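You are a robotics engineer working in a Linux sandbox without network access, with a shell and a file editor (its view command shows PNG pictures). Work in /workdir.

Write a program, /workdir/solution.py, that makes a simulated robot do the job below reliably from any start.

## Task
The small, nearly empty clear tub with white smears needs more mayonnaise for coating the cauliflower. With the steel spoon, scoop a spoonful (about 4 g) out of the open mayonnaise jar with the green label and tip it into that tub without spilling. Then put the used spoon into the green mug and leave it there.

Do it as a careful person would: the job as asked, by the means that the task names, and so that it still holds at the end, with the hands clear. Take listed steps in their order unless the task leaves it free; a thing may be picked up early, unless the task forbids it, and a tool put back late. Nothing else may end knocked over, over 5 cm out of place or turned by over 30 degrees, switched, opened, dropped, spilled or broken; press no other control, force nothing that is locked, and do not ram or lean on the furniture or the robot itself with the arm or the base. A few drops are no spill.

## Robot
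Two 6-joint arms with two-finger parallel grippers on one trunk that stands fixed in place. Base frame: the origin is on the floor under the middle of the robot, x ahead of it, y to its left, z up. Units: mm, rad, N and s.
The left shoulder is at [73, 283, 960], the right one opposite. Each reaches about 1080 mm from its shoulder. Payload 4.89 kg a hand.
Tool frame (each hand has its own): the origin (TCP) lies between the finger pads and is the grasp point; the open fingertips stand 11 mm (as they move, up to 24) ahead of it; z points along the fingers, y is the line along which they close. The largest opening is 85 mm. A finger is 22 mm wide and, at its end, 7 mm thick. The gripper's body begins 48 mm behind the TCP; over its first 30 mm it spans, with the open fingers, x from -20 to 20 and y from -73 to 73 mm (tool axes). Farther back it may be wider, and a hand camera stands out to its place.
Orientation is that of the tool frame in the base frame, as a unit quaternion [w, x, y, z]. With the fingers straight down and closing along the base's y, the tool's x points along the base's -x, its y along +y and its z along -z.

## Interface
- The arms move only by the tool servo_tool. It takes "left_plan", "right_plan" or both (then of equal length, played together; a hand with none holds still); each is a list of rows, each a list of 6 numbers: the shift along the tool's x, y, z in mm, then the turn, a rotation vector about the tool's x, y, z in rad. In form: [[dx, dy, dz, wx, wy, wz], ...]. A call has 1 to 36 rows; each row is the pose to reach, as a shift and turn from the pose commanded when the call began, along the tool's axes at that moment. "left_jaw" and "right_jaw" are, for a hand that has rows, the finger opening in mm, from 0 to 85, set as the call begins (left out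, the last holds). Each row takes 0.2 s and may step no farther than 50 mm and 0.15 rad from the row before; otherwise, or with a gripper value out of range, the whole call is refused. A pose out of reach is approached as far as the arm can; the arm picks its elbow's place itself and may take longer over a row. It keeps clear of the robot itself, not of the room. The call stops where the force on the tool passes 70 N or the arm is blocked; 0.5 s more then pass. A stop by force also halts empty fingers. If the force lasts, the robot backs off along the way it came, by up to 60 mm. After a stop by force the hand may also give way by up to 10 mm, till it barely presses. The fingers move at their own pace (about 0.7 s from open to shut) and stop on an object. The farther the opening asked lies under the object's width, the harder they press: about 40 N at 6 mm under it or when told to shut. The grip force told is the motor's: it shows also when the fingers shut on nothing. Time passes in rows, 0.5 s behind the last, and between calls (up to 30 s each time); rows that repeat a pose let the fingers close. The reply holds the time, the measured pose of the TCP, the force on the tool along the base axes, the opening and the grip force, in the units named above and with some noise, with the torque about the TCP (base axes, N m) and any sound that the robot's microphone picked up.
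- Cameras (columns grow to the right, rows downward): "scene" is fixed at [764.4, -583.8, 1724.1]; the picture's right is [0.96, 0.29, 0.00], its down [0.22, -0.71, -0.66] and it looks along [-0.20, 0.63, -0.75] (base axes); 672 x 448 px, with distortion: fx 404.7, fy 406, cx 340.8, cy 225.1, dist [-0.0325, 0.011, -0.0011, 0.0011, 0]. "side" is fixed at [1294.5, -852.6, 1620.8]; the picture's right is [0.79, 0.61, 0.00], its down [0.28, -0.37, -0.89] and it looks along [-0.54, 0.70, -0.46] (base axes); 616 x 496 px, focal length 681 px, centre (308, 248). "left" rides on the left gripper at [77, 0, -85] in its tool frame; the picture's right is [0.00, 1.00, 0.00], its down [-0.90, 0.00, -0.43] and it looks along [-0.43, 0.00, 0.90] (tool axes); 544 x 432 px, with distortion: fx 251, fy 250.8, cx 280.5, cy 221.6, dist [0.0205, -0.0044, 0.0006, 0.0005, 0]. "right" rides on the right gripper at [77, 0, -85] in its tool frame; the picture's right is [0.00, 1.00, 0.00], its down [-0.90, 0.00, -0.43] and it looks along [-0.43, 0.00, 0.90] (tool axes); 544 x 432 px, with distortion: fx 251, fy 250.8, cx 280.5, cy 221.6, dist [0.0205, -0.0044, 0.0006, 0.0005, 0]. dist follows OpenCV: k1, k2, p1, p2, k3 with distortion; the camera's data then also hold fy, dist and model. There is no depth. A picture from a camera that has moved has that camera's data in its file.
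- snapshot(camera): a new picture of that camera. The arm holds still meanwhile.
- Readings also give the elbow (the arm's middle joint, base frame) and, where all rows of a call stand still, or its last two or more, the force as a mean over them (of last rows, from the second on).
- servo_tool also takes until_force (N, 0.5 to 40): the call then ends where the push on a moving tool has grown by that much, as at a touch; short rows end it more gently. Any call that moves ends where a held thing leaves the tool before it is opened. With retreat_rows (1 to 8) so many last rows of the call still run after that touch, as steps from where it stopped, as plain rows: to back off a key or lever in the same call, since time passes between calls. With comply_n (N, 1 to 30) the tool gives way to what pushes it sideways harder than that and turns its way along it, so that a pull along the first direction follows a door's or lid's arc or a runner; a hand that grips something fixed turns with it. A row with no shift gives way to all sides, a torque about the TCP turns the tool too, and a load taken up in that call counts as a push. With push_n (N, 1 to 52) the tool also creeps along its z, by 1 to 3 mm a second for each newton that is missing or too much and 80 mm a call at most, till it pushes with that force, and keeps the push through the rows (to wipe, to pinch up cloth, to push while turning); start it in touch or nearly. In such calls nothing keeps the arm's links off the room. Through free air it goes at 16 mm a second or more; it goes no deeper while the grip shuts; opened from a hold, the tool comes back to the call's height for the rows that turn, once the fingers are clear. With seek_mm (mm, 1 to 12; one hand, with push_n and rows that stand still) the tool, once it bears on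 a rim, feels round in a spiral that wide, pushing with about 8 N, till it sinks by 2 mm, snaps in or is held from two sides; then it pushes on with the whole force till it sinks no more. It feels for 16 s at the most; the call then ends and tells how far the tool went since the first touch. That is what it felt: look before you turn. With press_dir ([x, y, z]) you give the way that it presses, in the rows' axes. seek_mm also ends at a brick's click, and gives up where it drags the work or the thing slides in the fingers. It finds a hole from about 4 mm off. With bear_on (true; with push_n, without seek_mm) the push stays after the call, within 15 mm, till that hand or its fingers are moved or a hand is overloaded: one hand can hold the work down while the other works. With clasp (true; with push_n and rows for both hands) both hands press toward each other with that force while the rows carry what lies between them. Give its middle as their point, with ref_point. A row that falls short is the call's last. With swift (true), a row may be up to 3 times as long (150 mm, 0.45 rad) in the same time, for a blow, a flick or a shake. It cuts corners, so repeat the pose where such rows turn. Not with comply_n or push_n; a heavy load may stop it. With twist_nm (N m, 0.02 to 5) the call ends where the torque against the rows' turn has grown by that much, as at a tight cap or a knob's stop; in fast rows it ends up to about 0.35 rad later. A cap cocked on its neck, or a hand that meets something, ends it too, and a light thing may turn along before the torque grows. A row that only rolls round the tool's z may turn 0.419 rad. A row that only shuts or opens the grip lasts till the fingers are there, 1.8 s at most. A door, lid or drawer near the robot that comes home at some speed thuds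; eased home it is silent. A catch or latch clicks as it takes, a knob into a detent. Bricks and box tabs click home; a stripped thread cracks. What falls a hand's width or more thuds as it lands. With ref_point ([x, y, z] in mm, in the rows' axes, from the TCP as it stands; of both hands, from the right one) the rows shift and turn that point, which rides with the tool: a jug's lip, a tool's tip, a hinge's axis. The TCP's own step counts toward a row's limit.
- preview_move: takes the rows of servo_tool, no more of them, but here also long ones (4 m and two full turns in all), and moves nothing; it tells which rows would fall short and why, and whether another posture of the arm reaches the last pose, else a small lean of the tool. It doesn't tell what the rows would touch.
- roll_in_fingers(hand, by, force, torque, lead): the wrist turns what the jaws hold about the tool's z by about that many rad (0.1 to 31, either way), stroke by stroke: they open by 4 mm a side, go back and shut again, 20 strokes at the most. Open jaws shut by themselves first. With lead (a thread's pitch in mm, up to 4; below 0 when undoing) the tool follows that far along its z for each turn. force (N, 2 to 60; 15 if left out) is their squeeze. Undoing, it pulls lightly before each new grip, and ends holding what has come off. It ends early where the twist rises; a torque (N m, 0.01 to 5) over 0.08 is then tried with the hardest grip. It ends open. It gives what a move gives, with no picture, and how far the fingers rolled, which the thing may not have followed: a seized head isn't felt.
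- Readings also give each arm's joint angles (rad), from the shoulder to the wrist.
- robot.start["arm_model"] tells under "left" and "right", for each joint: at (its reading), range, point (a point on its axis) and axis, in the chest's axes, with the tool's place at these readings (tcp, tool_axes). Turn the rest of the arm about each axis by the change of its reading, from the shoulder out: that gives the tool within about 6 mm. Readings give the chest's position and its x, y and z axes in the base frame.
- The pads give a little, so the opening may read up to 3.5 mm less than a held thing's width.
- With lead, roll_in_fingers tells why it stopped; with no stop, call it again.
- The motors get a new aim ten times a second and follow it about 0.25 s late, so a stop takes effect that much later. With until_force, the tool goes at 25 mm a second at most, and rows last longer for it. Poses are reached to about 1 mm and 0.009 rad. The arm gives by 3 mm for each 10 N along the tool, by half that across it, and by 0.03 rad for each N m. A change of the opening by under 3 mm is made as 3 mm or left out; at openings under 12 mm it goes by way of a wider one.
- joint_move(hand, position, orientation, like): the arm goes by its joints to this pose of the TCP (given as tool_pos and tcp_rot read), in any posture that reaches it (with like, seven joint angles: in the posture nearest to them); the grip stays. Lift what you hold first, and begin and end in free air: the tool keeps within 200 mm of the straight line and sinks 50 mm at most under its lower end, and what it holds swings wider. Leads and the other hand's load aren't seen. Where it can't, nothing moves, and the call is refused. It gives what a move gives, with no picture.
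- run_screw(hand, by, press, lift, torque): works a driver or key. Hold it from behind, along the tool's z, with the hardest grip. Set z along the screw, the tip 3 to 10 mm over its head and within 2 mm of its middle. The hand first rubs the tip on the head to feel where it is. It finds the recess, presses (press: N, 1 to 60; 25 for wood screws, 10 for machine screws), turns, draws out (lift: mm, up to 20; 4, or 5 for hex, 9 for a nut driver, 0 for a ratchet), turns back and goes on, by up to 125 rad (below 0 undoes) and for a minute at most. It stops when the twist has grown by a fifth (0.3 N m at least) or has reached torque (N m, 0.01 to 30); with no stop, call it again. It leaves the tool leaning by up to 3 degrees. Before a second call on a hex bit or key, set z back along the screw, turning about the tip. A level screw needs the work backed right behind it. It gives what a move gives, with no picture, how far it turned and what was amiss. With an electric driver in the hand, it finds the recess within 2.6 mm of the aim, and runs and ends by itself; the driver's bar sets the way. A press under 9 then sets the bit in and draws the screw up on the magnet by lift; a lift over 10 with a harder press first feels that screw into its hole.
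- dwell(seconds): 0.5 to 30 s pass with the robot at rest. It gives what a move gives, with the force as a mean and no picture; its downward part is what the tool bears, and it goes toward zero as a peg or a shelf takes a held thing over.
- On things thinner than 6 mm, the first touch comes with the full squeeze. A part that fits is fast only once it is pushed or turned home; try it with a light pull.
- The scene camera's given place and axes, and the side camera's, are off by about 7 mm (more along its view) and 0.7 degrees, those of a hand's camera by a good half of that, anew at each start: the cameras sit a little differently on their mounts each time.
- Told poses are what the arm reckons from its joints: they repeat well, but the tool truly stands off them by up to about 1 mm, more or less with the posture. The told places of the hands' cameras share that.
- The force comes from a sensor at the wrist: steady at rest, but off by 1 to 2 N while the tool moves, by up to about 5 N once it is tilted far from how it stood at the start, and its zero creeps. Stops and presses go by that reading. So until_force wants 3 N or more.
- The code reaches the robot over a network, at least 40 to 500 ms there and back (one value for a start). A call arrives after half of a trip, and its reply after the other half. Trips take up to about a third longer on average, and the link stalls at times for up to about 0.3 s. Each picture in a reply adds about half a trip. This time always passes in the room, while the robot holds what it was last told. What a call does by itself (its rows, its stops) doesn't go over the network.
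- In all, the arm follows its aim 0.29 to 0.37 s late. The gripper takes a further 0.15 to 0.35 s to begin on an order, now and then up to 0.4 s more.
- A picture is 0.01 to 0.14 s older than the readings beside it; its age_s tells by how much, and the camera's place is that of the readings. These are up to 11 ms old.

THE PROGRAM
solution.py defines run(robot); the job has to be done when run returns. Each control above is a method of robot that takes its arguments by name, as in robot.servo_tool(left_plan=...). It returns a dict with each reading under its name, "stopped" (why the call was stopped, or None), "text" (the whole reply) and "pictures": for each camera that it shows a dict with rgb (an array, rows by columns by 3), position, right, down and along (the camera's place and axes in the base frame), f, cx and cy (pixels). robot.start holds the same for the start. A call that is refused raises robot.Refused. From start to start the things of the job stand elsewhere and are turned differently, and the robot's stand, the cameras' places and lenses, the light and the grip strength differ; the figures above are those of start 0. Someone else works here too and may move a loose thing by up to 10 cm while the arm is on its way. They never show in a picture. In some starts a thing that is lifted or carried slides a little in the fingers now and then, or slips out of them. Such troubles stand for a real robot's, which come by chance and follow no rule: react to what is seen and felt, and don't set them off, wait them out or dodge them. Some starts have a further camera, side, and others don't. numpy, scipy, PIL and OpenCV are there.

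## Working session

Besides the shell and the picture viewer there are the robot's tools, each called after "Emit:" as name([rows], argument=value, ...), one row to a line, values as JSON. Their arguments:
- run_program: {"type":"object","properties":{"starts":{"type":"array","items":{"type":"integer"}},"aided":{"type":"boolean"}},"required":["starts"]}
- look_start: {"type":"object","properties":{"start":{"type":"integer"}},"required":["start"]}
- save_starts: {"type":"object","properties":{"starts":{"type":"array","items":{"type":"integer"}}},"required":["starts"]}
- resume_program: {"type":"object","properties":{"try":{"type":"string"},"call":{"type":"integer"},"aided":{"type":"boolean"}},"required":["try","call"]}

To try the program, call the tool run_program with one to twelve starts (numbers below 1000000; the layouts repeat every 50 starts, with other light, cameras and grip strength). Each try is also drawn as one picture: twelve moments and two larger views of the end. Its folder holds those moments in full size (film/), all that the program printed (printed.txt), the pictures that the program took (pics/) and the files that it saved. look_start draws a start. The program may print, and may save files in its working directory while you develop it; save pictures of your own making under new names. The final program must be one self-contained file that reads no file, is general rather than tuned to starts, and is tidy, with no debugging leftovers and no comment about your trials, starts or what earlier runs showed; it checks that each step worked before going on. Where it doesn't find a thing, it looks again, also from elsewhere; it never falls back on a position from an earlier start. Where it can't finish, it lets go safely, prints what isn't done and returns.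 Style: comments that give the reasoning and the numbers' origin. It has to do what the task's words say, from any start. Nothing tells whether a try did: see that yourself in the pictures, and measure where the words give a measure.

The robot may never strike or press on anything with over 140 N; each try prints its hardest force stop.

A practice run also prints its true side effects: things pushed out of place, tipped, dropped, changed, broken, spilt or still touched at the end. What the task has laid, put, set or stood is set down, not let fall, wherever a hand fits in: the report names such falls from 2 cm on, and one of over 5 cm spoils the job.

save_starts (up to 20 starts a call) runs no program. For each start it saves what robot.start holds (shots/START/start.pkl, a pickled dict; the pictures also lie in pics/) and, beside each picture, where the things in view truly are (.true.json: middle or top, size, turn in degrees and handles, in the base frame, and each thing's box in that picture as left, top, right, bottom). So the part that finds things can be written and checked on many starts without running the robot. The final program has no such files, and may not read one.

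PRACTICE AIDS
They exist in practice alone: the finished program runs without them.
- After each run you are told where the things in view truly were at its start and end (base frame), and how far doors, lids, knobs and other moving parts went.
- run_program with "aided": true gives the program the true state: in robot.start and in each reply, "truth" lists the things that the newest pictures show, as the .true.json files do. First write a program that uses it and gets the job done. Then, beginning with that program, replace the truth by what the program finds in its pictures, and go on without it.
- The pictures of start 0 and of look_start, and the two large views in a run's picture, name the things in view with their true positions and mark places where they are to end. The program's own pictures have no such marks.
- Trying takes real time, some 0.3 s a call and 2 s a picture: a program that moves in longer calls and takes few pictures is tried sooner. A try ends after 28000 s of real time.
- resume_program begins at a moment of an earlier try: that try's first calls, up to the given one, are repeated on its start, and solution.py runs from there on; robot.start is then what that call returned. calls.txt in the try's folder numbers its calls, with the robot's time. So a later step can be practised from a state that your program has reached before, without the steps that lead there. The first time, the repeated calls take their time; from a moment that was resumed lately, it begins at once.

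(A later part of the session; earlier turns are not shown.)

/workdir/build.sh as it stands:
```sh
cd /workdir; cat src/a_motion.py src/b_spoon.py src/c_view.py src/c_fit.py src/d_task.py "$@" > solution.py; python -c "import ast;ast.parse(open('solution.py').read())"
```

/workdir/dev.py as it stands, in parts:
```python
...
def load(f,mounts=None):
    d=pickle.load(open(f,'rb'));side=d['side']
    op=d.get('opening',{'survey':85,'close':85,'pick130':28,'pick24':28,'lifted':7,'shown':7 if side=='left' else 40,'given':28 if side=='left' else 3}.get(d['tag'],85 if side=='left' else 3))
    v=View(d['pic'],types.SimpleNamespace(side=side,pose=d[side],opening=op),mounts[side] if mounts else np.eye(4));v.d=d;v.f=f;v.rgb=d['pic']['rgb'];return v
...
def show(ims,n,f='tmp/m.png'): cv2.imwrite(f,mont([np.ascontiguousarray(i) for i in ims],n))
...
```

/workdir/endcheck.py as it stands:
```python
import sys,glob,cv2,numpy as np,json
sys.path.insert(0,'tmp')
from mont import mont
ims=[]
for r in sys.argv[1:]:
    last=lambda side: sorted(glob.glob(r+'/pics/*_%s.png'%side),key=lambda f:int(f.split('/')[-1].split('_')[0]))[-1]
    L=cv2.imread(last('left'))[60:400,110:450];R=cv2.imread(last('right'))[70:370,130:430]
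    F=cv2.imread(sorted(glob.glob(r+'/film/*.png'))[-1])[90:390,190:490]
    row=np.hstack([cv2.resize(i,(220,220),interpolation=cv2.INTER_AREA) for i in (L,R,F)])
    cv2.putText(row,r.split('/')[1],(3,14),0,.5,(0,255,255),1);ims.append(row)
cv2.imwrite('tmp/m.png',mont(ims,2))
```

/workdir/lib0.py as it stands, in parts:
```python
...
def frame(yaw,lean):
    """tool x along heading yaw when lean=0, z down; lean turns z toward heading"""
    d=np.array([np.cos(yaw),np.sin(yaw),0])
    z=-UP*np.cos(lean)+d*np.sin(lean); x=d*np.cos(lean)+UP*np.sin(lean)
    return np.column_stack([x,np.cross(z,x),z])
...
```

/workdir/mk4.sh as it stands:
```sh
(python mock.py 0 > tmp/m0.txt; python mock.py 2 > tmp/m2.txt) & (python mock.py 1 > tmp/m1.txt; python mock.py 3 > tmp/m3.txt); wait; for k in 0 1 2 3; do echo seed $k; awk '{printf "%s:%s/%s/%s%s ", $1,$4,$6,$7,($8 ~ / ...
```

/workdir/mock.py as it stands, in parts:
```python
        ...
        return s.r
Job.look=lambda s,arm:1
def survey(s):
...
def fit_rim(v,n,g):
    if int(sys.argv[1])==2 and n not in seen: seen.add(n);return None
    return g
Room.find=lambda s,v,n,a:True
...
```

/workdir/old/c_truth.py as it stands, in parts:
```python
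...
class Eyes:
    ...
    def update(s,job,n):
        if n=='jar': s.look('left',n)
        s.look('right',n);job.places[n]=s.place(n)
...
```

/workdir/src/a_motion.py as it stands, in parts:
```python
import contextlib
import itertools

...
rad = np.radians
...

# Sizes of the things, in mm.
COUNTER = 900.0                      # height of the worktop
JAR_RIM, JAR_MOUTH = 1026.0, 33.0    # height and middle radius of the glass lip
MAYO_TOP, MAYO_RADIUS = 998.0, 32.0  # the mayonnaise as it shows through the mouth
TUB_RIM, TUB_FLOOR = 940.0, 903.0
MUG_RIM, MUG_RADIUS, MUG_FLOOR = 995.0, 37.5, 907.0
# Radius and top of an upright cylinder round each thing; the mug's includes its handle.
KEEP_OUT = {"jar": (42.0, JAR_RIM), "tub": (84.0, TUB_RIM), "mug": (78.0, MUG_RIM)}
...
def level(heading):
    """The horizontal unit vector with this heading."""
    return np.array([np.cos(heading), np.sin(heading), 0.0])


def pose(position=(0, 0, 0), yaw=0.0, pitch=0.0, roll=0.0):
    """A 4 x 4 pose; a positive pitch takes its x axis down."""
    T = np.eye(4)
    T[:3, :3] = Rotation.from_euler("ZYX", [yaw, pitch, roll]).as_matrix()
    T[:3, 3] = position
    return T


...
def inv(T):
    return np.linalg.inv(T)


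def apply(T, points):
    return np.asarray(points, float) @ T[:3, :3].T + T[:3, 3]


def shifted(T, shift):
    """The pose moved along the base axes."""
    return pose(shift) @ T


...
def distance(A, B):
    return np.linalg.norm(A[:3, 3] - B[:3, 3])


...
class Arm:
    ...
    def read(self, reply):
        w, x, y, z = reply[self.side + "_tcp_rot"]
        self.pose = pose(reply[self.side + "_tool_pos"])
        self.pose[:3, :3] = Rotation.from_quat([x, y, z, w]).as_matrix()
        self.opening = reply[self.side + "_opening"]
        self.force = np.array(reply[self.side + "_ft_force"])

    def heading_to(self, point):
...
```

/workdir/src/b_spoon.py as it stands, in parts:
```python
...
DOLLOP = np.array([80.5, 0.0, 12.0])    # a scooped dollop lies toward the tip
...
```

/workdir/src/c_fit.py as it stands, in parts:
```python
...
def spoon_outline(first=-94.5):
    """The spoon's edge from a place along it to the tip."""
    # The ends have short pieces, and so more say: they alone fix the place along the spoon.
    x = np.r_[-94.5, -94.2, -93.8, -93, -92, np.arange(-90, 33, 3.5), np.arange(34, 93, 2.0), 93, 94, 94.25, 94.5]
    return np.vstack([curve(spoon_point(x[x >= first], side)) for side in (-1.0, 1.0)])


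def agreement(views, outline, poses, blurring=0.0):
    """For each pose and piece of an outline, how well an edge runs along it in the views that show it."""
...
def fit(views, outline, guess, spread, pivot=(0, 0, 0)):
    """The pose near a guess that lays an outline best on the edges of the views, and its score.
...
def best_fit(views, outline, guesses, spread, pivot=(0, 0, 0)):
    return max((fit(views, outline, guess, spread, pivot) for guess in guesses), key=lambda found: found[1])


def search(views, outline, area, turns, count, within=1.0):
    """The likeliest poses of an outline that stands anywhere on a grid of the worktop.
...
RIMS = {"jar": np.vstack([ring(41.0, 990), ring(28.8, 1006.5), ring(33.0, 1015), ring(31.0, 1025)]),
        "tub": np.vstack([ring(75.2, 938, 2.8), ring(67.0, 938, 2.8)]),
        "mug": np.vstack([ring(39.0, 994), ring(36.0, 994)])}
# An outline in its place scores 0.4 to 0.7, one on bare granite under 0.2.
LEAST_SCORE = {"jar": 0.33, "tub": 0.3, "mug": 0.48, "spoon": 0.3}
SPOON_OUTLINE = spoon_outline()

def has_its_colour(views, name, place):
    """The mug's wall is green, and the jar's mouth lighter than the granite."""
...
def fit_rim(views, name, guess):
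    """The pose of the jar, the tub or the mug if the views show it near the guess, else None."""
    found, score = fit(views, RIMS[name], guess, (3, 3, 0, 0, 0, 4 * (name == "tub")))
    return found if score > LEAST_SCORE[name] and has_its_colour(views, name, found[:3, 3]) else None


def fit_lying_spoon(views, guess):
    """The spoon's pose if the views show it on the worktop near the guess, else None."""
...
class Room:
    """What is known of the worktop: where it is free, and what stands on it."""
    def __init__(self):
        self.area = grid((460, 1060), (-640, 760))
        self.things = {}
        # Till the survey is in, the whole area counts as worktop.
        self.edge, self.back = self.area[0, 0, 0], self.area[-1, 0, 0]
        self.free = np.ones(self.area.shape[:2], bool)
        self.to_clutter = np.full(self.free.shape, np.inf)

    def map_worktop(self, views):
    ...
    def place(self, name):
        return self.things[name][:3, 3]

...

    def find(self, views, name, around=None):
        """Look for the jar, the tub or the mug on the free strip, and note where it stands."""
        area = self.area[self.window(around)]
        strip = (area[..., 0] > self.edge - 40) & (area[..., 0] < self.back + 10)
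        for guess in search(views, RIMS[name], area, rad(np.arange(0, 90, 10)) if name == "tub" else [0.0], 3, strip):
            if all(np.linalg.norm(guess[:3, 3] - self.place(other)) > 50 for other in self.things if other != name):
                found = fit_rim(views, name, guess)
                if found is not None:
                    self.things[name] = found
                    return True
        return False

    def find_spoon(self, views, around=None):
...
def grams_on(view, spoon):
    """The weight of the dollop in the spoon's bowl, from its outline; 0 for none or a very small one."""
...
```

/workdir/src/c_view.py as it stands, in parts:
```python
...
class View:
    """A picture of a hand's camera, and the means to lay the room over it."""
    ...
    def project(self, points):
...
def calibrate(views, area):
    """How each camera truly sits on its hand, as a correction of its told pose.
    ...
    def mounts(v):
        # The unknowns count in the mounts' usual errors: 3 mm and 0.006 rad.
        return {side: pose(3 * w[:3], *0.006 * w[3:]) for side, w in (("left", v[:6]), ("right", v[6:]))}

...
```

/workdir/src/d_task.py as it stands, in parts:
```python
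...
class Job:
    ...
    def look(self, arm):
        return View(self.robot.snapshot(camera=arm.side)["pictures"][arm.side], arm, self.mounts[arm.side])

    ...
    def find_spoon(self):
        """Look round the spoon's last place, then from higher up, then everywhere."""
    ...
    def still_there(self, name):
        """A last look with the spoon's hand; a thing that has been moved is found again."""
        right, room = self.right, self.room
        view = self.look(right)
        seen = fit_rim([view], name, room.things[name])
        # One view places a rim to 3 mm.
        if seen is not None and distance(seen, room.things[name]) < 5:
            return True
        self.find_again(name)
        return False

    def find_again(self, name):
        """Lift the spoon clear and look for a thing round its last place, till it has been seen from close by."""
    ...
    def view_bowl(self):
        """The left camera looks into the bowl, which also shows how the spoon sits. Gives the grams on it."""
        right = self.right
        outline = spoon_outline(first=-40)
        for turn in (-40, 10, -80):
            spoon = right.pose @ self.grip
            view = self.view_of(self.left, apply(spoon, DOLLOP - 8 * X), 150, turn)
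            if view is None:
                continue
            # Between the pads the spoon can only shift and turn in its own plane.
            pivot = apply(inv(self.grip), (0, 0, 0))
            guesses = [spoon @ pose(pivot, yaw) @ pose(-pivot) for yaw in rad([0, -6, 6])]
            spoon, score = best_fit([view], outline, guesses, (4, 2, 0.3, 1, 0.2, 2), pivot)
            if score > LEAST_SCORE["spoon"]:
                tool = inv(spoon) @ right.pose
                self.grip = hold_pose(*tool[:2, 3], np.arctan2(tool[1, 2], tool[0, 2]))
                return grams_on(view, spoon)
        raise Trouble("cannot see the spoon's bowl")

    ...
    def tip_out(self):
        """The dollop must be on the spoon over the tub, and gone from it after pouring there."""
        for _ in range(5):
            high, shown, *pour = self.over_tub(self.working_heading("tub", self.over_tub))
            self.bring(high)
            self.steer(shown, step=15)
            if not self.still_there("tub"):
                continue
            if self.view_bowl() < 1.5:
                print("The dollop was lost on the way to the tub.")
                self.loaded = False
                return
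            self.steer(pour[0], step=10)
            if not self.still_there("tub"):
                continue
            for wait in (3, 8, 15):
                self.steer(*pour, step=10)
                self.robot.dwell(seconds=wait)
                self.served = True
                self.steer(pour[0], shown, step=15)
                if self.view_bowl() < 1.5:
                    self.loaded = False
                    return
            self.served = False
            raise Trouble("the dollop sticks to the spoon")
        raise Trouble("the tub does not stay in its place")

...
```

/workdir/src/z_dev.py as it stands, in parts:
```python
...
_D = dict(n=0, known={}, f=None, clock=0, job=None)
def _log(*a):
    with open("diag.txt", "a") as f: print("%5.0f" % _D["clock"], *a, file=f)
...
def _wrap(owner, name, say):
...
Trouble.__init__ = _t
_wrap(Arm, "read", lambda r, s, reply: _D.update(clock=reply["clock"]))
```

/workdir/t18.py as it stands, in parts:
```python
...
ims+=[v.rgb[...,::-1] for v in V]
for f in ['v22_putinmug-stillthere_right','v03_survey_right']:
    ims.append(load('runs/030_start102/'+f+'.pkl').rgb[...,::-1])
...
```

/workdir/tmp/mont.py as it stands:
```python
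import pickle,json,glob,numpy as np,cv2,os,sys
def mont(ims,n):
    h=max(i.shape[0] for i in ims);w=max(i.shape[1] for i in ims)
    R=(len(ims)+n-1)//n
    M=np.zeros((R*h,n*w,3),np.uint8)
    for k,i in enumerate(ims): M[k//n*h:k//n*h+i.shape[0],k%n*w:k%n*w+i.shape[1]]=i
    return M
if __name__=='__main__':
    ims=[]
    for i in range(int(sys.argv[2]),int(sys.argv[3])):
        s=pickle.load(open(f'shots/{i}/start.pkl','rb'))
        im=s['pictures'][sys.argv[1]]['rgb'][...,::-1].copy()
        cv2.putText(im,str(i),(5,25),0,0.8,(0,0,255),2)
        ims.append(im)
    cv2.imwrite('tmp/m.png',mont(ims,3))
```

```bash
cd /workdir && cat > t22.py <<'E'
from dev import *
import dev
from multiprocessing import Pool
def one(a):
    run,bad,target=a
    med=np.median(cv2.imread(run+'/pics/000_%s.png'%bad).mean(2));gain=target/med
    def ld(f,mounts=None):
        d=pickle.load(open(f,'rb'));side=d['side']
        if side==bad: d['pic']['rgb']=np.clip(d['pic']['rgb']*gain,0,255).astype(np.uint8)
        v=View(d['pic'],types.SimpleNamespace(side=side,pose=d[side],opening=d['opening']),mounts[side] if mounts else np.eye(4));v.d=d;return v
    fs=sorted(glob.glob(run+'/v*.pkl'));last=pickle.load(open(fs[-1],'rb'));things=last['things']
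    V=[ld(f) for f in fs[:10]];room=Room();M=calibrate(V,room.area)
    for v in V: v.pose=v.told@M[v.side]
    out='%s %s '%(run[5:],bad[0])
    try: room.map_worktop(V)
    except Trouble: return out+'MAP'
    out+='%.0f-%.0f '%(room.edge,room.back)
    for n in ('mug','jar','tub'):
        ok=room.find(V,n);T=room.things[n] if ok else things[n]
        out+='%s %.2f%s '%(n[0],agreement(V,RIMS[n],T[None]).sum(),'/%.0f'%distance(T,things[n]) if ok else ' NO')
    S=room.find_spoon(V);S0=pickle.load(open(fs[10],'rb'))['spoon']
    out+='s '+('NO' if S is None else '%.2f/%.0f'%(agreement(V,SPOON_OUTLINE,S[None]).sum(),distance(S,S0)))+' |'
    for f in fs[10:]:
        v=ld(f,M);d=v.d;tag=d['tag']
        if v.side!=bad: continue
        if 'stillthere' in tag:
            n={'dig':'jar','tip':'tub','put':'mug','sti':'mug'}[tag[:3]]
            T,sc=fit([v],RIMS[n],things[n],(3,3,0,0,0,4*(n=='tub')));out+=' %s%.2f/%.0f%s'%(n[0],sc,distance(T,things[n]),'' if has_its_colour([v],n,T[:3,3]) else 'C')
        if tag=='pickup':
            T=fit_lying_spoon([v],d['spoon']);out+=' p'+('NO' if T is None else '%.2f'%agreement([v],SPOON_OUTLINE,T[None]).sum())
        if 'viewbowl' in tag:
            spoon=d['right']@d['grip'];pivot=apply(inv(d['grip']),(0,0,0))
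            spoon,sc=best_fit([v],spoon_outline(-40),[spoon@pose(pivot,y)@pose(-pivot) for y in rad([0,-6,6])],(4,2,.3,1,.2,2),pivot)
            out+=' b%.2f:%.1f(%.1f)'%(sc,grams_on(v,spoon),grams_on(load(f,M),spoon))
    return out
cv2.setNumThreads(1)
for o in Pool().map(one,[(r,b,float(sys.argv[1])) for b in ('left','right') for r in sys.argv[2:]]): print(o)
E
OMP_NUM_THREADS=1 OPENBLAS_NUM_THREADS=1 python t22.py 210 runs/037_start{109,110,158,22,63,66,79,80,89}
```

```text
037_start109 l 616-925 m 0.69/0 j 0.27 NO t 0.38/0 s 0.39/0 | p0.50 p0.51 b0.52:0.0(0.0) b0.36:0.0(3.0) b0.35:0.0(0.0) b0.39:0.0(4.1) b0.38:0.0(4.5) b0.33:0.0(0.0)
037_start110 l 577-876 m 0.74/0 j 0.30 NO t 0.40/0 s 0.38/0 | p0.39 pNO p0.36 p0.55 b0.50:0.0(0.0) b0.35:0.0(5.3) b0.38:0.0(0.0) b0.32:0.0(2.7) b0.31:0.0(0.0) b0.32:0.0(3.4) b0.29:0.0(3.6) b0.26:0.0(0.0)
037_start158 l 577-876 m 0.73/0 j 0.43/0 t 0.46/0 s 0.41/0 | p0.46 p0.56 b0.46:0.0(0.0) b0.32:0.0(4.1) b0.45:5.5(4.9) b0.41:0.0(0.0)
037_start22 l 619-925 m 0.73/0 j 0.35/0 t 0.41/0 s 0.46/0 | p0.50 p0.56 b0.48:0.0(0.0) b0.38:0.0(3.5) b0.39:0.0(4.8) b0.39:0.0(0.0)
037_start63 l 618-925 m 0.71/0 j 0.33 NO t 0.41/0 s 0.47/593 | p0.50 p0.61 b0.40:0.0(0.0) b0.30:0.0(3.9) b0.36:5.3(4.5) b0.36:0.0(0.0)
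037_start66 l 530-826 m 0.75/0 j 0.43/0 t 0.37/0 s 0.36/0 | p0.54 p0.63 b0.50:0.0(0.0) b0.40:3.6(2.9) b0.40:0.0(0.0) b0.33:0.0(4.4) b0.50:0.0(5.1) b0.47:0.0(0.0)
037_start79 l 619-926 m 0.75/0 j 0.28 NO t 0.36/0 s 0.40/0 | p0.56 pNO p0.43 p0.56 b0.48:0.0(0.0) b0.29:0.0(3.0) b0.24:0.0(0.0) b0.36:0.0(4.6) b0.21:0.0(5.3) b0.21:0.0(0.0)
037_start80 l 618-925 m 0.62/0 j 0.36/0 t 0.42/0 s 0.44/0 | p0.50 p0.59 b0.55:0.0(0.0) b0.37:0.0(3.9) b0.52:0.0(4.3) b0.47:0.0(0.0)
037_start89 l 577-874 m 0.67/0 j 0.34/1 t 0.40/0 s 0.42/0 | p0.45 p0.56 b0.49:0.0(0.0) b0.37:0.0(5.3) b0.45:0.0(0.0) b0.38:0.0(3.6) b0.29:0.0(3.6) b0.34:0.0(0.0)
037_start109 r 619-925 m 0.36 NO j 0.31 NO t 0.27 NO s 0.40/0 | j0.24/0C j0.31/1C t0.18/3 t0.25/1 m0.36/1
037_start110 r 577-876 m 0.47 NO j 0.44/0 t 0.27 NO s 0.39/0 | j0.30/1C j0.28/1C j0.30/1C t0.26/2 t0.32/2 m0.37/1
037_start158 r 576-876 m 0.56/0 j 0.43/0 t 0.42/0 s 0.42/0 | j0.34/1 t0.41/1 t0.45/1 m0.51/1
037_start22 r 620-925 m 0.44 NO j 0.36/0 t 0.31/0 s 0.46/0 | j0.28/1C t0.30/3 t0.32/2 m0.45/2
037_start63 r 619-925 m 0.44 NO j 0.41/0 t 0.30 NO s 0.39/0 | j0.23/2C t0.29/2 t0.31/2 m0.47/1
037_start66 r 529-826 m 0.54/1 j 0.44/0 t 0.25 NO s 0.42/0 | j0.28/0C j0.30/0C t0.30/1 t0.28/1 m0.50/1
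037_start79 r 618-926 m 0.54/0 j 0.34/1 t 0.35/0 s 0.42/0 | j0.31/2C j0.34/1C t0.24/2 t0.29/2 m0.43/1
037_start80 r 618-925 m 0.46 NO j 0.48/0 t 0.40/0 s 0.44/0 | j0.34/2 t0.43/2 t0.44/2 m0.42/2
037_start89 r 577-874 m 0.44 NO j 0.39/0 t 0.33/0 s 0.44/0 | j0.29/1C j0.30/1C t0.26/1 t0.26/0 m0.39/1
```

```bash
cd /workdir && OMP_NUM_THREADS=1 OPENBLAS_NUM_THREADS=1 python t22.py 175 runs/037_start{109,110,22,79,89}; cat > t23.py <<'E'
from dev import *
ims=[]
for f in ['037_start109/v19','037_start109/v21','037_start110/v24','037_start22/v18','037_start79/v22','037_start89/v18','037_start89/v21','037_start75/v18']:
    f=glob.glob('runs/'+f+'*')[0];run=f.rsplit('/',1)[0]
    d=pickle.load(open(f,'rb'));v=load(f,d['mounts']);med=np.median(cv2.imread(run+'/pics/000_left.png').mean(2))
    p=v.project(apply(d['right']@d['grip'],DOLLOP)[None])[0].astype(int)
    c=v.rgb[p[1]-50:p[1]+50,p[0]-50:p[0]+50,::-1]
    col=[c]+[np.clip(c*(t/med),0,255).astype(np.uint8) for t in (175,210)]
    col.append(np.repeat(col[-1][...,:1],3,2))
    ims.append(cv2.resize(np.vstack(col),None,fx=1.6,fy=1.6));print(f,med)
show(ims,8)
E
python t23.py
```

```text
037_start109 l 616-925 m 0.69/0 j 0.32 NO t 0.43/0 s 0.41/0 | p0.50 p0.53 b0.54:0.0(0.0) b0.46:3.6(3.0) b0.44:0.0(0.0) b0.47:4.5(4.1) b0.47:5.3(4.6) b0.39:0.0(0.0)
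037_start110 l 577-876 m 0.75/0 j 0.41/0 t 0.43/0 s 0.40/0 | p0.40 pNO p0.41 p0.56 b0.52:0.0(0.0) b0.41:5.8(5.3) b0.43:0.0(0.0) b0.41:3.0(2.6) b0.41:0.0(0.0) b0.43:3.8(3.4) b0.36:4.1(3.6) b0.34:0.0(0.0)
037_start22 l 622-925 m 0.73/0 j 0.38/0 t 0.43/0 s 0.47/0 | p0.54 p0.57 b0.49:0.0(0.0) b0.43:4.1(3.4) b0.44:4.9(4.8) b0.39:0.0(0.0)
037_start79 l 618-926 m 0.75/0 j 0.32 NO t 0.41/0 s 0.42/0 | p0.57 pNO p0.50 p0.58 b0.51:0.0(0.0) b0.42:0.0(3.1) b0.39:0.0(0.0) b0.48:5.0(4.4) b0.36:5.8(5.3) b0.36:0.0(0.0)
037_start89 l 577-874 m 0.67/0 j 0.39/0 t 0.41/0 s 0.44/0 | p0.46 p0.56 b0.51:0.0(0.0) b0.43:5.5(5.3) b0.49:0.0(0.0) b0.44:3.8(3.6) b0.35:3.8(3.6) b0.36:0.0(0.0)
037_start109 r 614-925 m 0.53/1 j 0.33 NO t 0.40/0 s 0.41/0 | j0.32/1C j0.39/1 t0.49/1 t0.51/1 m0.50/1
037_start110 r 577-876 m 0.60/0 j 0.46/0 t 0.40/0 s 0.39/0 | j0.34/1 j0.37/2 j0.39/2 t0.50/2 t0.49/2 m0.48/1
037_start22 r 620-925 m 0.57/0 j 0.39/0 t 0.42/0 s 0.47/0 | j0.35/1 t0.52/3 t0.49/2 m0.56/2
037_start79 r 619-926 m 0.64/0 j 0.36/0 t 0.42/0 s 0.42/0 | j0.36/2 j0.39/1 t0.47/1 t0.46/2 m0.54/1
037_start89 r 577-874 m 0.60/0 j 0.41/0 t 0.40/0 s 0.44/0 | j0.35/1 j0.36/2 t0.49/0 t0.46/1 m0.51/1
runs/037_start109/v19_scoop-viewbowl_left.pkl 117.33333333333333
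runs/037_start109/v21_scoop-viewbowl_left.pkl 117.33333333333333
runs/037_start110/v24_dig-stillthere_right.pkl 112.66666666666667
runs/037_start22/v18_scoop-viewbowl_left.pkl 124.0
runs/037_start79/v22_scoop-viewbowl_left.pkl 100.33333333333333
runs/037_start89/v18_scoop-viewbowl_left.pkl 141.0
runs/037_start89/v21_scoop-viewbowl_left.pkl 141.0
runs/037_start75/v18_scoop-viewbowl_left.pkl 167.33333333333334
```

View /workdir/tmp/m.png

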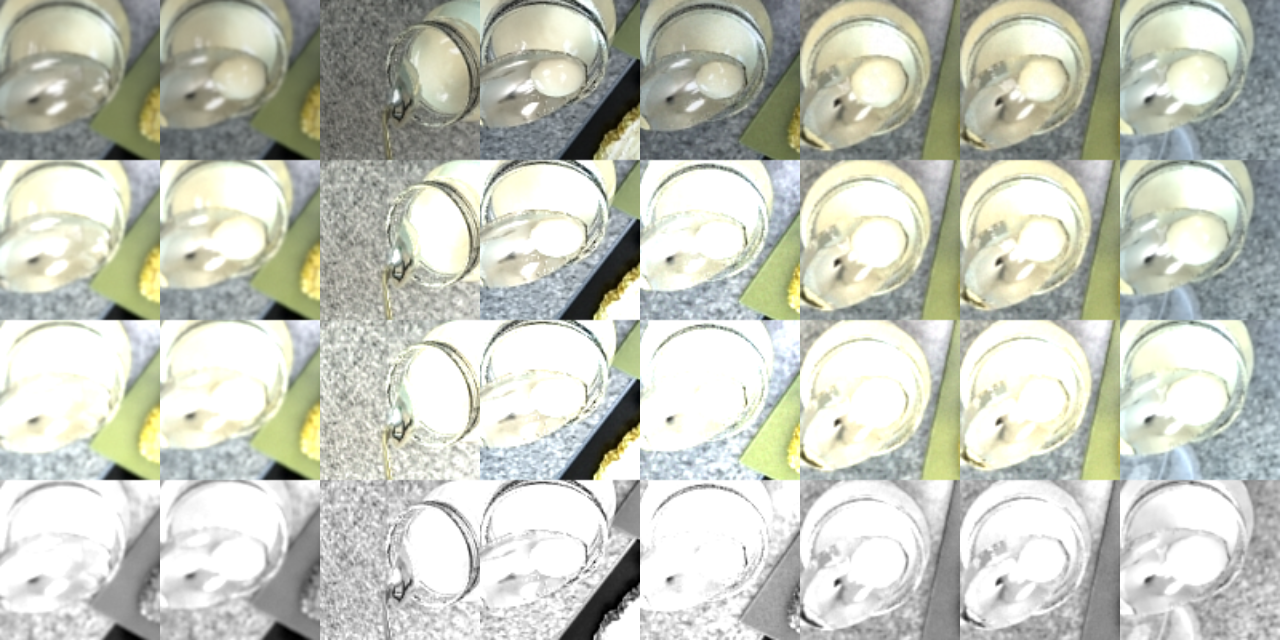

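```bash
cd /workdir && cat > t24.py <<'E'
from dev import *
from multiprocessing import Pool
def one(run):
    fs=sorted(glob.glob(run+'/v*.pkl'));last=pickle.load(open(fs[-1],'rb'));things=last['things'];M=last['mounts']
    V=[load(f,M) for f in fs[:10]];room=Room();room.map_worktop(V);area=room.area
    strip = (area[..., 0] > room.edge - 40) & (area[..., 0] < room.back + 10)
    R=[]
    for n in ('mug','jar','tub'):
        for k,g in enumerate(search(V, RIMS[n], area, rad(np.arange(0, 90, 10)) if n == "tub" else [0.0], 4, strip)):
            T,sc=fit(V,RIMS[n],g,(3,3,0,0,0,4*(n=='tub')))
            near=[m for m in things if distance(T,things[m])<50]
            R.append(('survey',n,'true%d'%k if distance(T,things[n])<4 else 'false-'+''.join(near)+('' if has_its_colour(V,n,T[:3,3]) else '-nocol'),sc))
    rng=np.random.default_rng(1)
    for f in fs:
        if 'stillthere_' in f:
            v=load(f,M);n={'dig':'jar','tip':'tub','put':'mug','sti':'mug'}[v.d['tag'][:3]]
            for k in range(8):
                off=rng.choice([10,15,20,30,50,80]);g=shifted(things[n],off*level(rng.uniform(0,7)))
                T,sc=fit([v],RIMS[n],g,(3,3,0,0,0,4*(n=='tub')))
                if distance(T,g)<5: R.append(('still',n,'off%d'%off,sc))
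    return R
cv2.setNumThreads(1)
import collections;D=collections.defaultdict(list)
for R in Pool().map(one,sys.argv[1:]):
    for r in R: D[r[:3]].append(r[3])
for k in sorted(D): print(k,len(D[k]),np.percentile(D[k],[0,50,90,100]).round(2).tolist())
E
OMP_NUM_THREADS=1 OPENBLAS_NUM_THREADS=1 python t24.py runs/037_* runs/030_*
```

```text
('still', 'jar', 'off10') 2 [0.27, 0.3, 0.32, 0.33]
('still', 'jar', 'off30') 10 [-0.01, 0.16, 0.19, 0.2]
('still', 'jar', 'off50') 28 [-0.05, 0.05, 0.08, 0.1]
('still', 'jar', 'off80') 29 [-0.0, 0.08, 0.11, 0.13]
('still', 'mug', 'off15') 1 [0.28, 0.28, 0.28, 0.28]
('still', 'mug', 'off20') 5 [0.22, 0.22, 0.26, 0.28]
('still', 'mug', 'off30') 14 [-0.05, 0.1, 0.2, 0.24]
('still', 'mug', 'off50') 11 [-0.06, 0.02, 0.12, 0.15]
('still', 'mug', 'off80') 6 [0.05, 0.09, 0.14, 0.15]
('still', 'tub', 'off10') 2 [0.35, 0.39, 0.42, 0.42]
('still', 'tub', 'off15') 4 [0.33, 0.39, 0.42, 0.43]
('still', 'tub', 'off20') 1 [0.24, 0.24, 0.24, 0.24]
('still', 'tub', 'off30') 11 [0.05, 0.16, 0.21, 0.27]
('still', 'tub', 'off50') 36 [0.01, 0.13, 0.2, 0.24]
('still', 'tub', 'off80') 32 [-0.02, 0.09, 0.16, 0.18]
('survey', 'jar', 'false-') 8 [0.1, 0.13, 0.14, 0.15]
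('survey', 'jar', 'false--nocol') 14 [0.1, 0.13, 0.15, 0.16]
('survey', 'jar', 'false-jar') 10 [0.18, 0.2, 0.26, 0.26]
('survey', 'jar', 'false-mug') 5 [0.13, 0.15, 0.21, 0.23]
('survey', 'jar', 'false-mug-nocol') 35 [0.13, 0.24, 0.27, 0.29]
('survey', 'jar', 'true0') 24 [0.33, 0.47, 0.51, 0.53]
('survey', 'mug', 'false-') 1 [0.23, 0.23, 0.23, 0.23]
('survey', 'mug', 'false--nocol') 34 [0.15, 0.2, 0.23, 0.28]
('survey', 'mug', 'false-jar') 18 [0.2, 0.31, 0.36, 0.38]
('survey', 'mug', 'false-jar-nocol') 19 [0.19, 0.32, 0.37, 0.37]
('survey', 'mug', 'true0') 24 [0.57, 0.73, 0.75, 0.76]
('survey', 'tub', 'false-') 52 [0.16, 0.23, 0.29, 0.33]
('survey', 'tub', 'false-jar') 5 [0.16, 0.17, 0.18, 0.19]
('survey', 'tub', 'false-mug') 7 [0.11, 0.15, 0.19, 0.2]
('survey', 'tub', 'false-tub') 8 [0.15, 0.17, 0.29, 0.3]
('survey', 'tub', 'true0') 24 [0.39, 0.43, 0.45, 0.47]
```

```bash
cd /workdir && python - <<'E'
def sub(p,*pairs):
    s=open(p).read()
    for a,b in pairs:
        assert s.count(a)==1,(p,a)
        s=s.replace(a,b)
    open(p,'w').write(s)
sub('src/c_fit.py',
('''# An outline in its place scores 0.4 to 0.7, one on bare granite under 0.2.
LEAST_SCORE = {"jar": 0.33, "tub": 0.3, "mug": 0.48, "spoon": 0.3}
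''','''# An outline in its place scores 0.4 to 0.7 (the mug's the most), one on bare granite under 0.2.
LEAST_SCORE = {"jar": 0.3, "tub": 0.33, "mug": 0.42, "spoon": 0.3}
'''),
('''    """The pose of the jar, the tub or the mug if the views show it near the guess, else None."""
    found, score = fit(views, RIMS[name], guess, (3, 3, 0, 0, 0, 4 * (name == "tub")))
    return found if score > LEAST_SCORE[name] and has_its_colour(views, name, found[:3, 3]) else None
''','''    """The pose of the jar, the tub or the mug near a guess, and its score."""
    return fit(views, RIMS[name], guess, (3, 3, 0, 0, 0, 4 * (name == "tub")))
'''),
('''        self.things = {}
''','''        self.things = {}
        self.least = dict(LEAST_SCORE)
'''),
('''    def find(self, views, name, around=None):''','''    def missed(self, name):
        """A soft or washed-out camera lowers every score, so the look after a failed one asks for less."""
        self.least[name] = max(0.8 * self.least[name], 0.65 * LEAST_SCORE[name])

    def find(self, views, name, around=None):'''),
('''                found = fit_rim(views, name, guess)
                if found is not None:
                    self.things[name] = found
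                    return True
        return False
''','''                found, score = fit_rim(views, name, guess)
                if score > self.least[name] and has_its_colour(views, name, found[:3, 3]):
                    self.things[name] = found
                    return True
        self.missed(name)
        return False
'''))
sub('src/d_task.py',
('''        view = self.look(right)
        seen = fit_rim([view], name, room.things[name])
        # One view places a rim to 3 mm.
        if seen is not None and distance(seen, room.things[name]) < 5:
            return True
        self.find_again(name)
        return False
''','''        before = room.things[name]
        seen, score = fit_rim([self.look(self.right)], name, before)
        # One view places a rim to 3 mm.
        if score > room.least[name] and distance(seen, before) < 5:
            return True
        self.find_again(name)
        if distance(room.things[name], before) < 5:
            room.missed(name)
        return False
'''),
('''        right, room = self.right, self.room
        before = room.things[name]''','''        room = self.room
        before = room.things[name]'''),
('''        for turn in (-40, 10, -80):
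            spoon = right.pose @ self.grip''','''        # The fingers' opening already tells that the spoon is there, so later looks may ask for less.
        for turn, least in ((-40, 1.0), (10, 0.85), (-80, 0.7), (-40, 0.7)):
            spoon = right.pose @ self.grip'''),
('''            if score > LEAST_SCORE["spoon"]:
                tool =''','''            if score > least * LEAST_SCORE["spoon"]:
                tool ='''),
('if self.view_bowl() < 1.5:\n                print(','if not self.view_bowl():\n                print('),
('if self.view_bowl() < 1.5:\n                    self.loaded','if not self.view_bowl():\n                    self.loaded'))
sub('src/a_motion.py',
('''COUNTER = 900.0                      # height of the worktop
JAR_RIM, JAR_MOUTH = 1026.0, 33.0    # height and middle radius of the glass lip
MAYO_TOP, MAYO_RADIUS = 998.0, 32.0  # the mayonnaise as it shows through the mouth
TUB_RIM, TUB_FLOOR = 940.0, 903.0
MUG_RIM, MUG_RADIUS, MUG_FLOOR = 995.0, 37.5, 907.0
''','''COUNTER = 900.0
JAR_RIM, TUB_RIM, MUG_RIM = 1026.0, 940.0, 995.0
'''),
('# Sizes of the things, in mm.','# Heights over the floor, in mm: the worktop, and the rims of the things that stand on it.'),
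('import contextlib\n','''"""Scoop a spoonful of mayonnaise from the jar into the tub, then stand the spoon in the mug.

The hands' cameras map the worktop and find the things by their outlines. The spoon lies flat,
where fingers from above can only pinch its edges, so the left hand picks it up and offers it to
the right, which takes the handle in line with its fingers. The left camera then watches the bowl:
it weighs the dollop by its size, and checks that it reaches the tub and leaves the spoon there.

Lengths are in mm; poses are 4 x 4 matrices in the base frame. The things' shapes are measured ones.
"""
import contextlib
'''))
sub('mock.py',
('''    if int(sys.argv[1])==2 and n not in seen: seen.add(n);return None
    return g''','''    if int(sys.argv[1])==2 and n not in seen: seen.add(n);return g,0
    return g,1'''),
('Job.look=lambda s,arm:1','Job.look=lambda s,arm:types.SimpleNamespace()'))
E
bash build.sh; python -m pyflakes solution.py 2>&1 | head; python - <<'E'
import ast,re,collections
s=open('/workdir/solution.py').read();t=ast.parse(s)
names=set()
for n in ast.walk(t):
    if isinstance(n,(ast.FunctionDef,ast.ClassDef)): names.add(n.name)
    if isinstance(n,ast.Name) and isinstance(n.ctx,ast.Store): names.add(n.id)
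    if isinstance(n,ast.Attribute) and isinstance(n.ctx,ast.Store): names.add(n.attr)
print([n for n in names if len(re.findall(r'\b'+n+r'\b',s))<2]); print(max(map(len,s.splitlines())),len(s.splitlines()), [ (i+1,len(l)) for i,l in enumerate(s.splitlines()) if len(l)>125])
E
bash mk4.sh | grep -v "^0:"
```

```text
python3.13: No module named pyflakes
['force']
137 1335 [(452, 130), (492, 127), (605, 135), (606, 137), (608, 128), (803, 131), (1026, 126), (1098, 130), (1164, 128), (1197, 129)]
seed 0
seed 1
seed 2
seed 3
```

```bash
cd /workdir && python - <<'E'
def sub(p,*pairs):
    s=open(p).read()
    for a,b in pairs:
        assert s.count(a)==1,(p,a)
        s=s.replace(a,b)
    open(p,'w').write(s)
sub('src/a_motion.py',('''        self.force = np.array(reply[self.side + "_ft_force"])
''',''))
sub('src/z_dev.py',('''_wrap(Arm, "read", lambda r, s, reply: _D.update(clock=reply["clock"]))''','''_wrap(Arm, "read", lambda r, s, reply: (_D.update(clock=reply["clock"]), setattr(s, "force", np.array(reply[s.side + "_ft_force"]))))'''))
E
cat > tmp/moved.py <<'E'

_rng = [None]
def _mv(job, name):
    if _rng[0] is None: _rng[0] = np.random.default_rng(int(abs(job.room.place("jar")[1])))
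    for _ in range(200):
        d = _rng[0].uniform(40, 100) * level(_rng[0].uniform(0, 7)); p = job.room.place(name) + d
        if job.room.edge + 40 < p[0] < job.room.back - 70 and all(np.linalg.norm(p - job.room.place(o)) > KEEP_OUT[o][0] + KEEP_OUT[name][0] for o in RIMS if o != name): break
    _log("FAKE MOVE", name, d); job.room.things[name] = shifted(job.room.things[name], d)
_wrap(Job, "hand_over", lambda r, s: _mv(s, "jar"))
_wrap(Job, "scoop", lambda r, s: _mv(s, "tub"))
_wrap(Job, "serve", lambda r, s: _mv(s, "mug"))
E
bash build.sh src/z_dev.py tmp/moved.py
```

```text
(no output)
```

Emit:
run_program(starts=[102,55,56,57,62,70], aided=true)

```text
start 102: the program ran to its end; ended at 276 s after 127 calls; force stops 0; side effects: none; picture: runs/038_start102/film.png
truly, at the start (base frame, mm): spoon middle [692.0, 263.0, 909.0], turned -110.0 degrees; vegan mayonnaise jar middle [817.0, 130.0, 963.0], turned 169.0 degrees; mayonnaise tub middle [749.0, -145.0, 920.0], turned 144.0 degrees; mug middle [778.0, -346.0, 947.0], turned 152.0 degrees
truly, at the end (base frame, mm): spoon middle [762.0, -359.0, 988.0], turned 4.0 degrees; vegan mayonnaise jar middle [817.0, 130.0, 963.0], turned 169.0 degrees; mayonnaise tub middle [749.0, -145.0, 920.0], turned 144.0 degrees; mug middle [778.0, -346.0, 947.0], turned 152.0 degrees
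truly, parts that move: kitchen scale tare button slides from 0 (shut) to 2 (open) mm: -0 at the start, -0 to -0 on the way, -0 at the end; top left drawer unit drawer slides from 0 (shut) to 475 (open) mm: 0 at the start, 0 to 0 on the way, 0 at the end; second left drawer unit drawer slides from 0 (shut) to 475 (open) mm: 0 at the start, 0 to 0 on the way, 0 at the end
g4.2 g5.3

start 55: the program ran to its end; ended at 336 s after 144 calls; force stops 0; side effects: none; picture: runs/038_start55/film.png
truly, at the start (base frame, mm): spoon middle [723.0, 278.0, 909.0], turned -180.0 degrees; vegan mayonnaise jar middle [716.0, 49.0, 963.0], turned -54.0 degrees; mayonnaise tub middle [639.0, -162.0, 920.0], turned -174.0 degrees; mug middle [638.0, -404.0, 947.0], turned -39.0 degrees
truly, at the end (base frame, mm): spoon middle [590.0, -393.0, 988.0], turned 2.0 degrees; vegan mayonnaise jar middle [716.0, 49.0, 963.0], turned -54.0 degrees; mayonnaise tub middle [639.0, -162.0, 920.0], turned -174.0 degrees; mug middle [638.0, -404.0, 947.0], turned -39.0 degrees
truly, parts that move: kitchen scale tare button slides from 0 (shut) to 2 (open) mm: -0 at the start, -0 to -0 on the way, -0 at the end; top left drawer unit drawer slides from 0 (shut) to 475 (open) mm: 0 at the start, 0 to 0 on the way, 0 at the end; second left drawer unit drawer slides from 0 (shut) to 475 (open) mm: 0 at the start, 0 to 0 on the way, 0 at the end
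Taking the spoon again: the spoon is not where it was.
g3.5 g3.7

start 56: the program ran to its end; ended at 405 s after 174 calls; force stops 0; side effects: none; picture: runs/038_start56/film.png
truly, at the start (base frame, mm): spoon middle [712.0, 533.0, 909.0], turned 165.0 degrees; vegan mayonnaise jar middle [669.0, 114.0, 963.0], turned 0.0 degrees; mayonnaise tub middle [737.0, -27.0, 920.0], turned 84.0 degrees; mug middle [750.0, -208.0, 947.0], turned 144.0 degrees
truly, at the end (base frame, mm): spoon middle [738.0, -225.0, 983.0], turned 18.0 degrees; vegan mayonnaise jar middle [669.0, 114.0, 963.0], turned 0.0 degrees; mayonnaise tub middle [737.0, -27.0, 920.0], turned 84.0 degrees; mug middle [750.0, -208.0, 947.0], turned 144.0 degrees
truly, parts that move: kitchen scale tare button slides from 0 (shut) to 2 (open) mm: -0 at the start, -0 to -0 on the way, -0 at the end; top left drawer unit drawer slides from 0 (shut) to 475 (open) mm: 0 at the start, 0 to 0 on the way, 0 at the end; cooker oven dial turns from 0 (shut) to 260 (open) degrees: 0 at the start, 0 to 0 on the way, 0 at the end; second left drawer unit drawer slides from 0 (shut) to 475 (open) mm: 0 at the start, 0 to 0 on the way, 0 at the end; third left drawer unit drawer slides from 0 (shut) to 475 (open) mm: 0 at the start, 0 to 0 on the way, 0 at the end; cooker front right knob turns from 180 (shut) to 0 (open) degrees: 180 at the start, 180 to 180 on the way, 180 at the end
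g2.9 g5.8 g2.9 g3.9 g4.5

start 57: the program ran to its end; ended at 427 s after 173 calls; force stops 0; side effects: none; picture: runs/038_start57/film.png
truly, at the start (base frame, mm): spoon middle [631.0, 445.0, 909.0], turned 97.0 degrees; vegan mayonnaise jar middle [661.0, 238.0, 963.0], turned -132.0 degrees; mayonnaise tub middle [651.0, -16.0, 920.0], turned 98.0 degrees; mug middle [678.0, -223.0, 947.0], turned -94.0 degrees
truly, at the end (base frame, mm): spoon middle [647.0, -216.0, 988.0], turned 18.0 degrees; vegan mayonnaise jar middle [661.0, 238.0, 963.0], turned -132.0 degrees; mayonnaise tub middle [651.0, -16.0, 920.0], turned 98.0 degrees; mug middle [678.0, -223.0, 947.0], turned -94.0 degrees
truly, parts that move: kitchen scale tare button slides from 0 (shut) to 2 (open) mm: -0 at the start, -0 to -0 on the way, -0 at the end; top left drawer unit drawer slides from 0 (shut) to 475 (open) mm: 0 at the start, 0 to 0 on the way, 0 at the end; second left drawer unit drawer slides from 0 (shut) to 475 (open) mm: 0 at the start, 0 to 0 on the way, 0 at the end
Taking the spoon again: the spoon is not where it was.
g5.7 g2.9 g3.4 g3.6

start 62: the program ran to its end; ended at 363 s after 141 calls; force stops 0; side effects: none; picture: runs/038_start62/film.png
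truly, at the start (base frame, mm): spoon middle [689.0, 337.0, 909.0], turned 95.0 degrees; vegan mayonnaise jar middle [659.0, 64.0, 963.0], turned -174.0 degrees; mayonnaise tub middle [721.0, -165.0, 920.0], turned -159.0 degrees; mug middle [746.0, -353.0, 947.0], turned -124.0 degrees
truly, at the end (base frame, mm): spoon middle [722.0, -341.0, 989.0], turned 9.0 degrees; vegan mayonnaise jar middle [659.0, 64.0, 963.0], turned -174.0 degrees; mayonnaise tub middle [721.0, -165.0, 920.0], turned -159.0 degrees; mug middle [746.0, -353.0, 947.0], turned -124.0 degrees
truly, parts that move: kitchen scale tare button slides from 0 (shut) to 2 (open) mm: -0 at the start, -0 to -0 on the way, -0 at the end; top left drawer unit drawer slides from 0 (shut) to 475 (open) mm: 0 at the start, 0 to 0 on the way, 0 at the end; second left drawer unit drawer slides from 0 (shut) to 475 (open) mm: 0 at the start, 0 to 0 on the way, 0 at the end
g3.0 g4.6 g5.5

start 70: the program ran to its end; ended at 387 s after 161 calls; force stops 0; side effects: none; picture: runs/038_start70/film.png
truly, at the start (base frame, mm): spoon middle [697.0, 273.0, 909.0], turned -41.0 degrees; vegan mayonnaise jar middle [750.0, 97.0, 963.0], turned -167.0 degrees; mayonnaise tub middle [718.0, -165.0, 920.0], turned 110.0 degrees; mug middle [658.0, -342.0, 947.0], turned 7.0 degrees
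truly, at the end (base frame, mm): spoon middle [606.0, -348.0, 988.0], turned 11.0 degrees; vegan mayonnaise jar middle [750.0, 97.0, 963.0], turned -167.0 degrees; mayonnaise tub middle [718.0, -165.0, 920.0], turned 110.0 degrees; mug middle [658.0, -342.0, 947.0], turned 7.0 degrees
truly, parts that move: kitchen scale tare button slides from 0 (shut) to 2 (open) mm: -0 at the start, -0 to -0 on the way, -0 at the end; top left drawer unit drawer slides from 0 (shut) to 475 (open) mm: 0 at the start, 0 to 0 on the way, 0 at the end
g5.8 g3.1 g4.1 g4.4
```

```bash
cd /workdir && for r in runs/038_*; do echo $r; grep "FAKE\|RAISE\|findagain\|stopped" $r/diag.txt | cut -c1-112; done | head -90; python endcheck.py runs/038_* runs/037_start{75,80,63,89,169,66}
```

```text
runs/038_start102
   64 stopped ['pick_up'] stopped in row 11 (left hand): the force on the tool changed by as much as was asked; 
  112 FAKE MOVE jar [-4.2 62.9  0. ]
  139 v20_stillthere-findagain_right.pkl fit 192 0.34 [816.9 129.  900. ] [-0.1 -0.5  0.   0.   0.   0. ]
  150 v23_stillthere-findagain_right.pkl fit 192 0.39 [817.3 128.7 900. ] [ 0.3 -0.8  0.   0.   0.   0. ]
  176 FAKE MOVE tub [93.8 -3.3  0. ]
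  200 v30_stillthere-findagain_right.pkl fit 96 0.44 [ 748.8 -146.4  900. ] [-0.4  0.6  0.   0.   0.   3.6]
  234 FAKE MOVE mug [46.1 23.2  0. ]
  249 v36_stillthere-findagain_right.pkl fit 96 0.50 [ 794.3 -355.3  900. ] [-0.2 -0.3  0.   0.   0.   0. ]
  263 stopped ['put_in_mug', 'steer'] stopped in row 26 (right hand): the force on the tool changed by as much a
runs/038_start55
   62 RAISE SpoonLost ('the spoon is not where it was',) ['pick_up']
   89 stopped ['pick_up'] stopped in row 11 (left hand): the force on the tool changed by as much as was asked; 
  138 FAKE MOVE jar [-32.8 -52.3   0. ]
  170 v24_stillthere-findagain_right.pkl fit 192 0.38 [716.   49.1 900. ] [1.  0.6 0.  0.  0.  0. ]
  186 v27_stillthere-findagain_right.pkl fit 192 0.45 [716.  49. 900.] [1.  0.5 0.  0.  0.  0. ]
  217 FAKE MOVE tub [79.   7.5  0. ]
  244 v34_stillthere-findagain_right.pkl fit 96 0.42 [ 638.8 -161.2  900. ] [0.3 0.3 0.  0.  0.  5.8]
  280 FAKE MOVE mug [66.9 54.9  0. ]
  308 v42_stillthere-findagain_right.pkl fit 96 0.72 [ 623.9 -392.1  900. ] [0.4 0.4 0.  0.  0.  0. ]
  323 stopped ['put_in_mug', 'steer'] stopped in row 26 (right hand): the force on the tool changed by as much a
runs/038_start56
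   60 stopped ['pick_up'] stopped in row 11 (left hand): the force on the tool changed by as much as was asked; 
  106 FAKE MOVE jar [45.6 70.2  0. ]
  131 v20_stillthere-findagain_right.pkl fit 192 0.43 [668.5 115.6 900. ] [-0.   1.1  0.   0.   0.   0. ]
  141 v23_stillthere-findagain_right.pkl fit 192 0.41 [668.1 114.9 900. ] [-0.4  0.4  0.   0.   0.   0. ]
  296 FAKE MOVE tub [-59.5 -28.9   0. ]
  322 v39_stillthere-findagain_right.pkl fit 96 0.43 [737.5 -26.8 900. ] [-0.3 -0.   0.   0.   0.   4.7]
  354 FAKE MOVE mug [-90.6  33.8   0. ]
  378 v47_stillthere-findagain_right.pkl fit 96 0.71 [ 764.  -218.6  900. ] [-0.5 -0.1  0.   0.   0.   0. ]
  391 stopped ['put_in_mug', 'steer'] stopped in row 27 (right hand): the force on the tool changed by as much a
runs/038_start57
   65 RAISE SpoonLost ('the spoon is not where it was',) ['pick_up']
   97 stopped ['pick_up'] stopped in row 12 (left hand): the force on the tool changed by as much as was asked; 
  143 FAKE MOVE jar [ 61.7 -19.5   0. ]
  173 v24_stillthere-findagain_right.pkl fit 192 0.48 [660.7 238.3 900. ] [-0.3  0.8  0.   0.   0.   0. ]
  184 v27_stillthere-findagain_right.pkl fit 192 0.46 [660.9 237.4 900. ] [-0.1 -0.1  0.   0.   0.   0. ]
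  304 FAKE MOVE tub [-25.7  59.1   0. ]
  333 v40_stillthere-findagain_right.pkl fit 96 0.37 [650.6 -16.8 900. ] [ 0.  -0.8  0.   0.   0.  -2. ]
  368 FAKE MOVE mug [ 57.4 -81.6   0. ]
  396 v48_stillthere-findagain_right.pkl fit 96 0.76 [ 679.  -205.7  900. ] [-0.  -0.7  0.   0.   0.   0. ]
  412 stopped ['put_in_mug', 'steer'] stopped in row 26 (right hand): the force on the tool changed by as much a
runs/038_start62
   71 stopped ['pick_up'] stopped in row 11 (left hand): the force on the tool changed by as much as was asked; 
  120 FAKE MOVE jar [-26.9  34.7   0. ]
  155 v20_stillthere-findagain_right.pkl fit 192 0.40 [659.2  64.  900. ] [-0.3  0.5  0.   0.   0.   0. ]
  168 v23_stillthere-findagain_right.pkl fit 192 0.43 [659.1  64.4 900. ] [-0.4 -0.6  0.   0.   0.   0. ]
  248 FAKE MOVE tub [75.9 51.1  0. ]
  278 v33_stillthere-findagain_right.pkl fit 96 0.42 [ 720.6 -165.6  900. ] [-0.7 -0.9  0.   0.   0.   5.1]
  315 FAKE MOVE mug [-32.6 -93.6   0. ]
  332 v39_stillthere-findagain_right.pkl fit 96 0.51 [ 756.6 -337.   900. ] [-0.4 -0.   0.   0.   0.   0. ]
  348 stopped ['put_in_mug', 'steer'] stopped in row 26 (right hand): the force on the tool changed by as much a
runs/038_start70
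   65 stopped ['pick_up'] stopped in row 11 (left hand): the force on the tool changed by as much as was asked; 
  115 FAKE MOVE jar [ 34.5 -76.3   0. ]
  144 v20_stillthere-findagain_right.pkl fit 192 0.48 [750.4  96.3 900. ] [ 0.9 -0.2  0.   0.   0.   0. ]
  157 v23_stillthere-findagain_right.pkl fit 192 0.49 [750.4  96.8 900. ] [0.9 0.3 0.  0.  0.  0. ]
  277 FAKE MOVE tub [41.1 19.6  0. ]
  301 v36_stillthere-findagain_right.pkl fit 96 0.45 [ 718.1 -165.4  900. ] [ 0.3  0.6  0.   0.   0.  -0.4]
  334 FAKE MOVE mug [ -6.  -73.2   0. ]
  361 v44_stillthere-findagain_right.pkl fit 96 0.64 [ 640.7 -345.5  900. ] [ 0.7 -1.   0.   0.   0.   0. ]
  374 stopped ['put_in_mug', 'steer'] stopped in row 25 (right hand): the force on the tool changed by as much a
```

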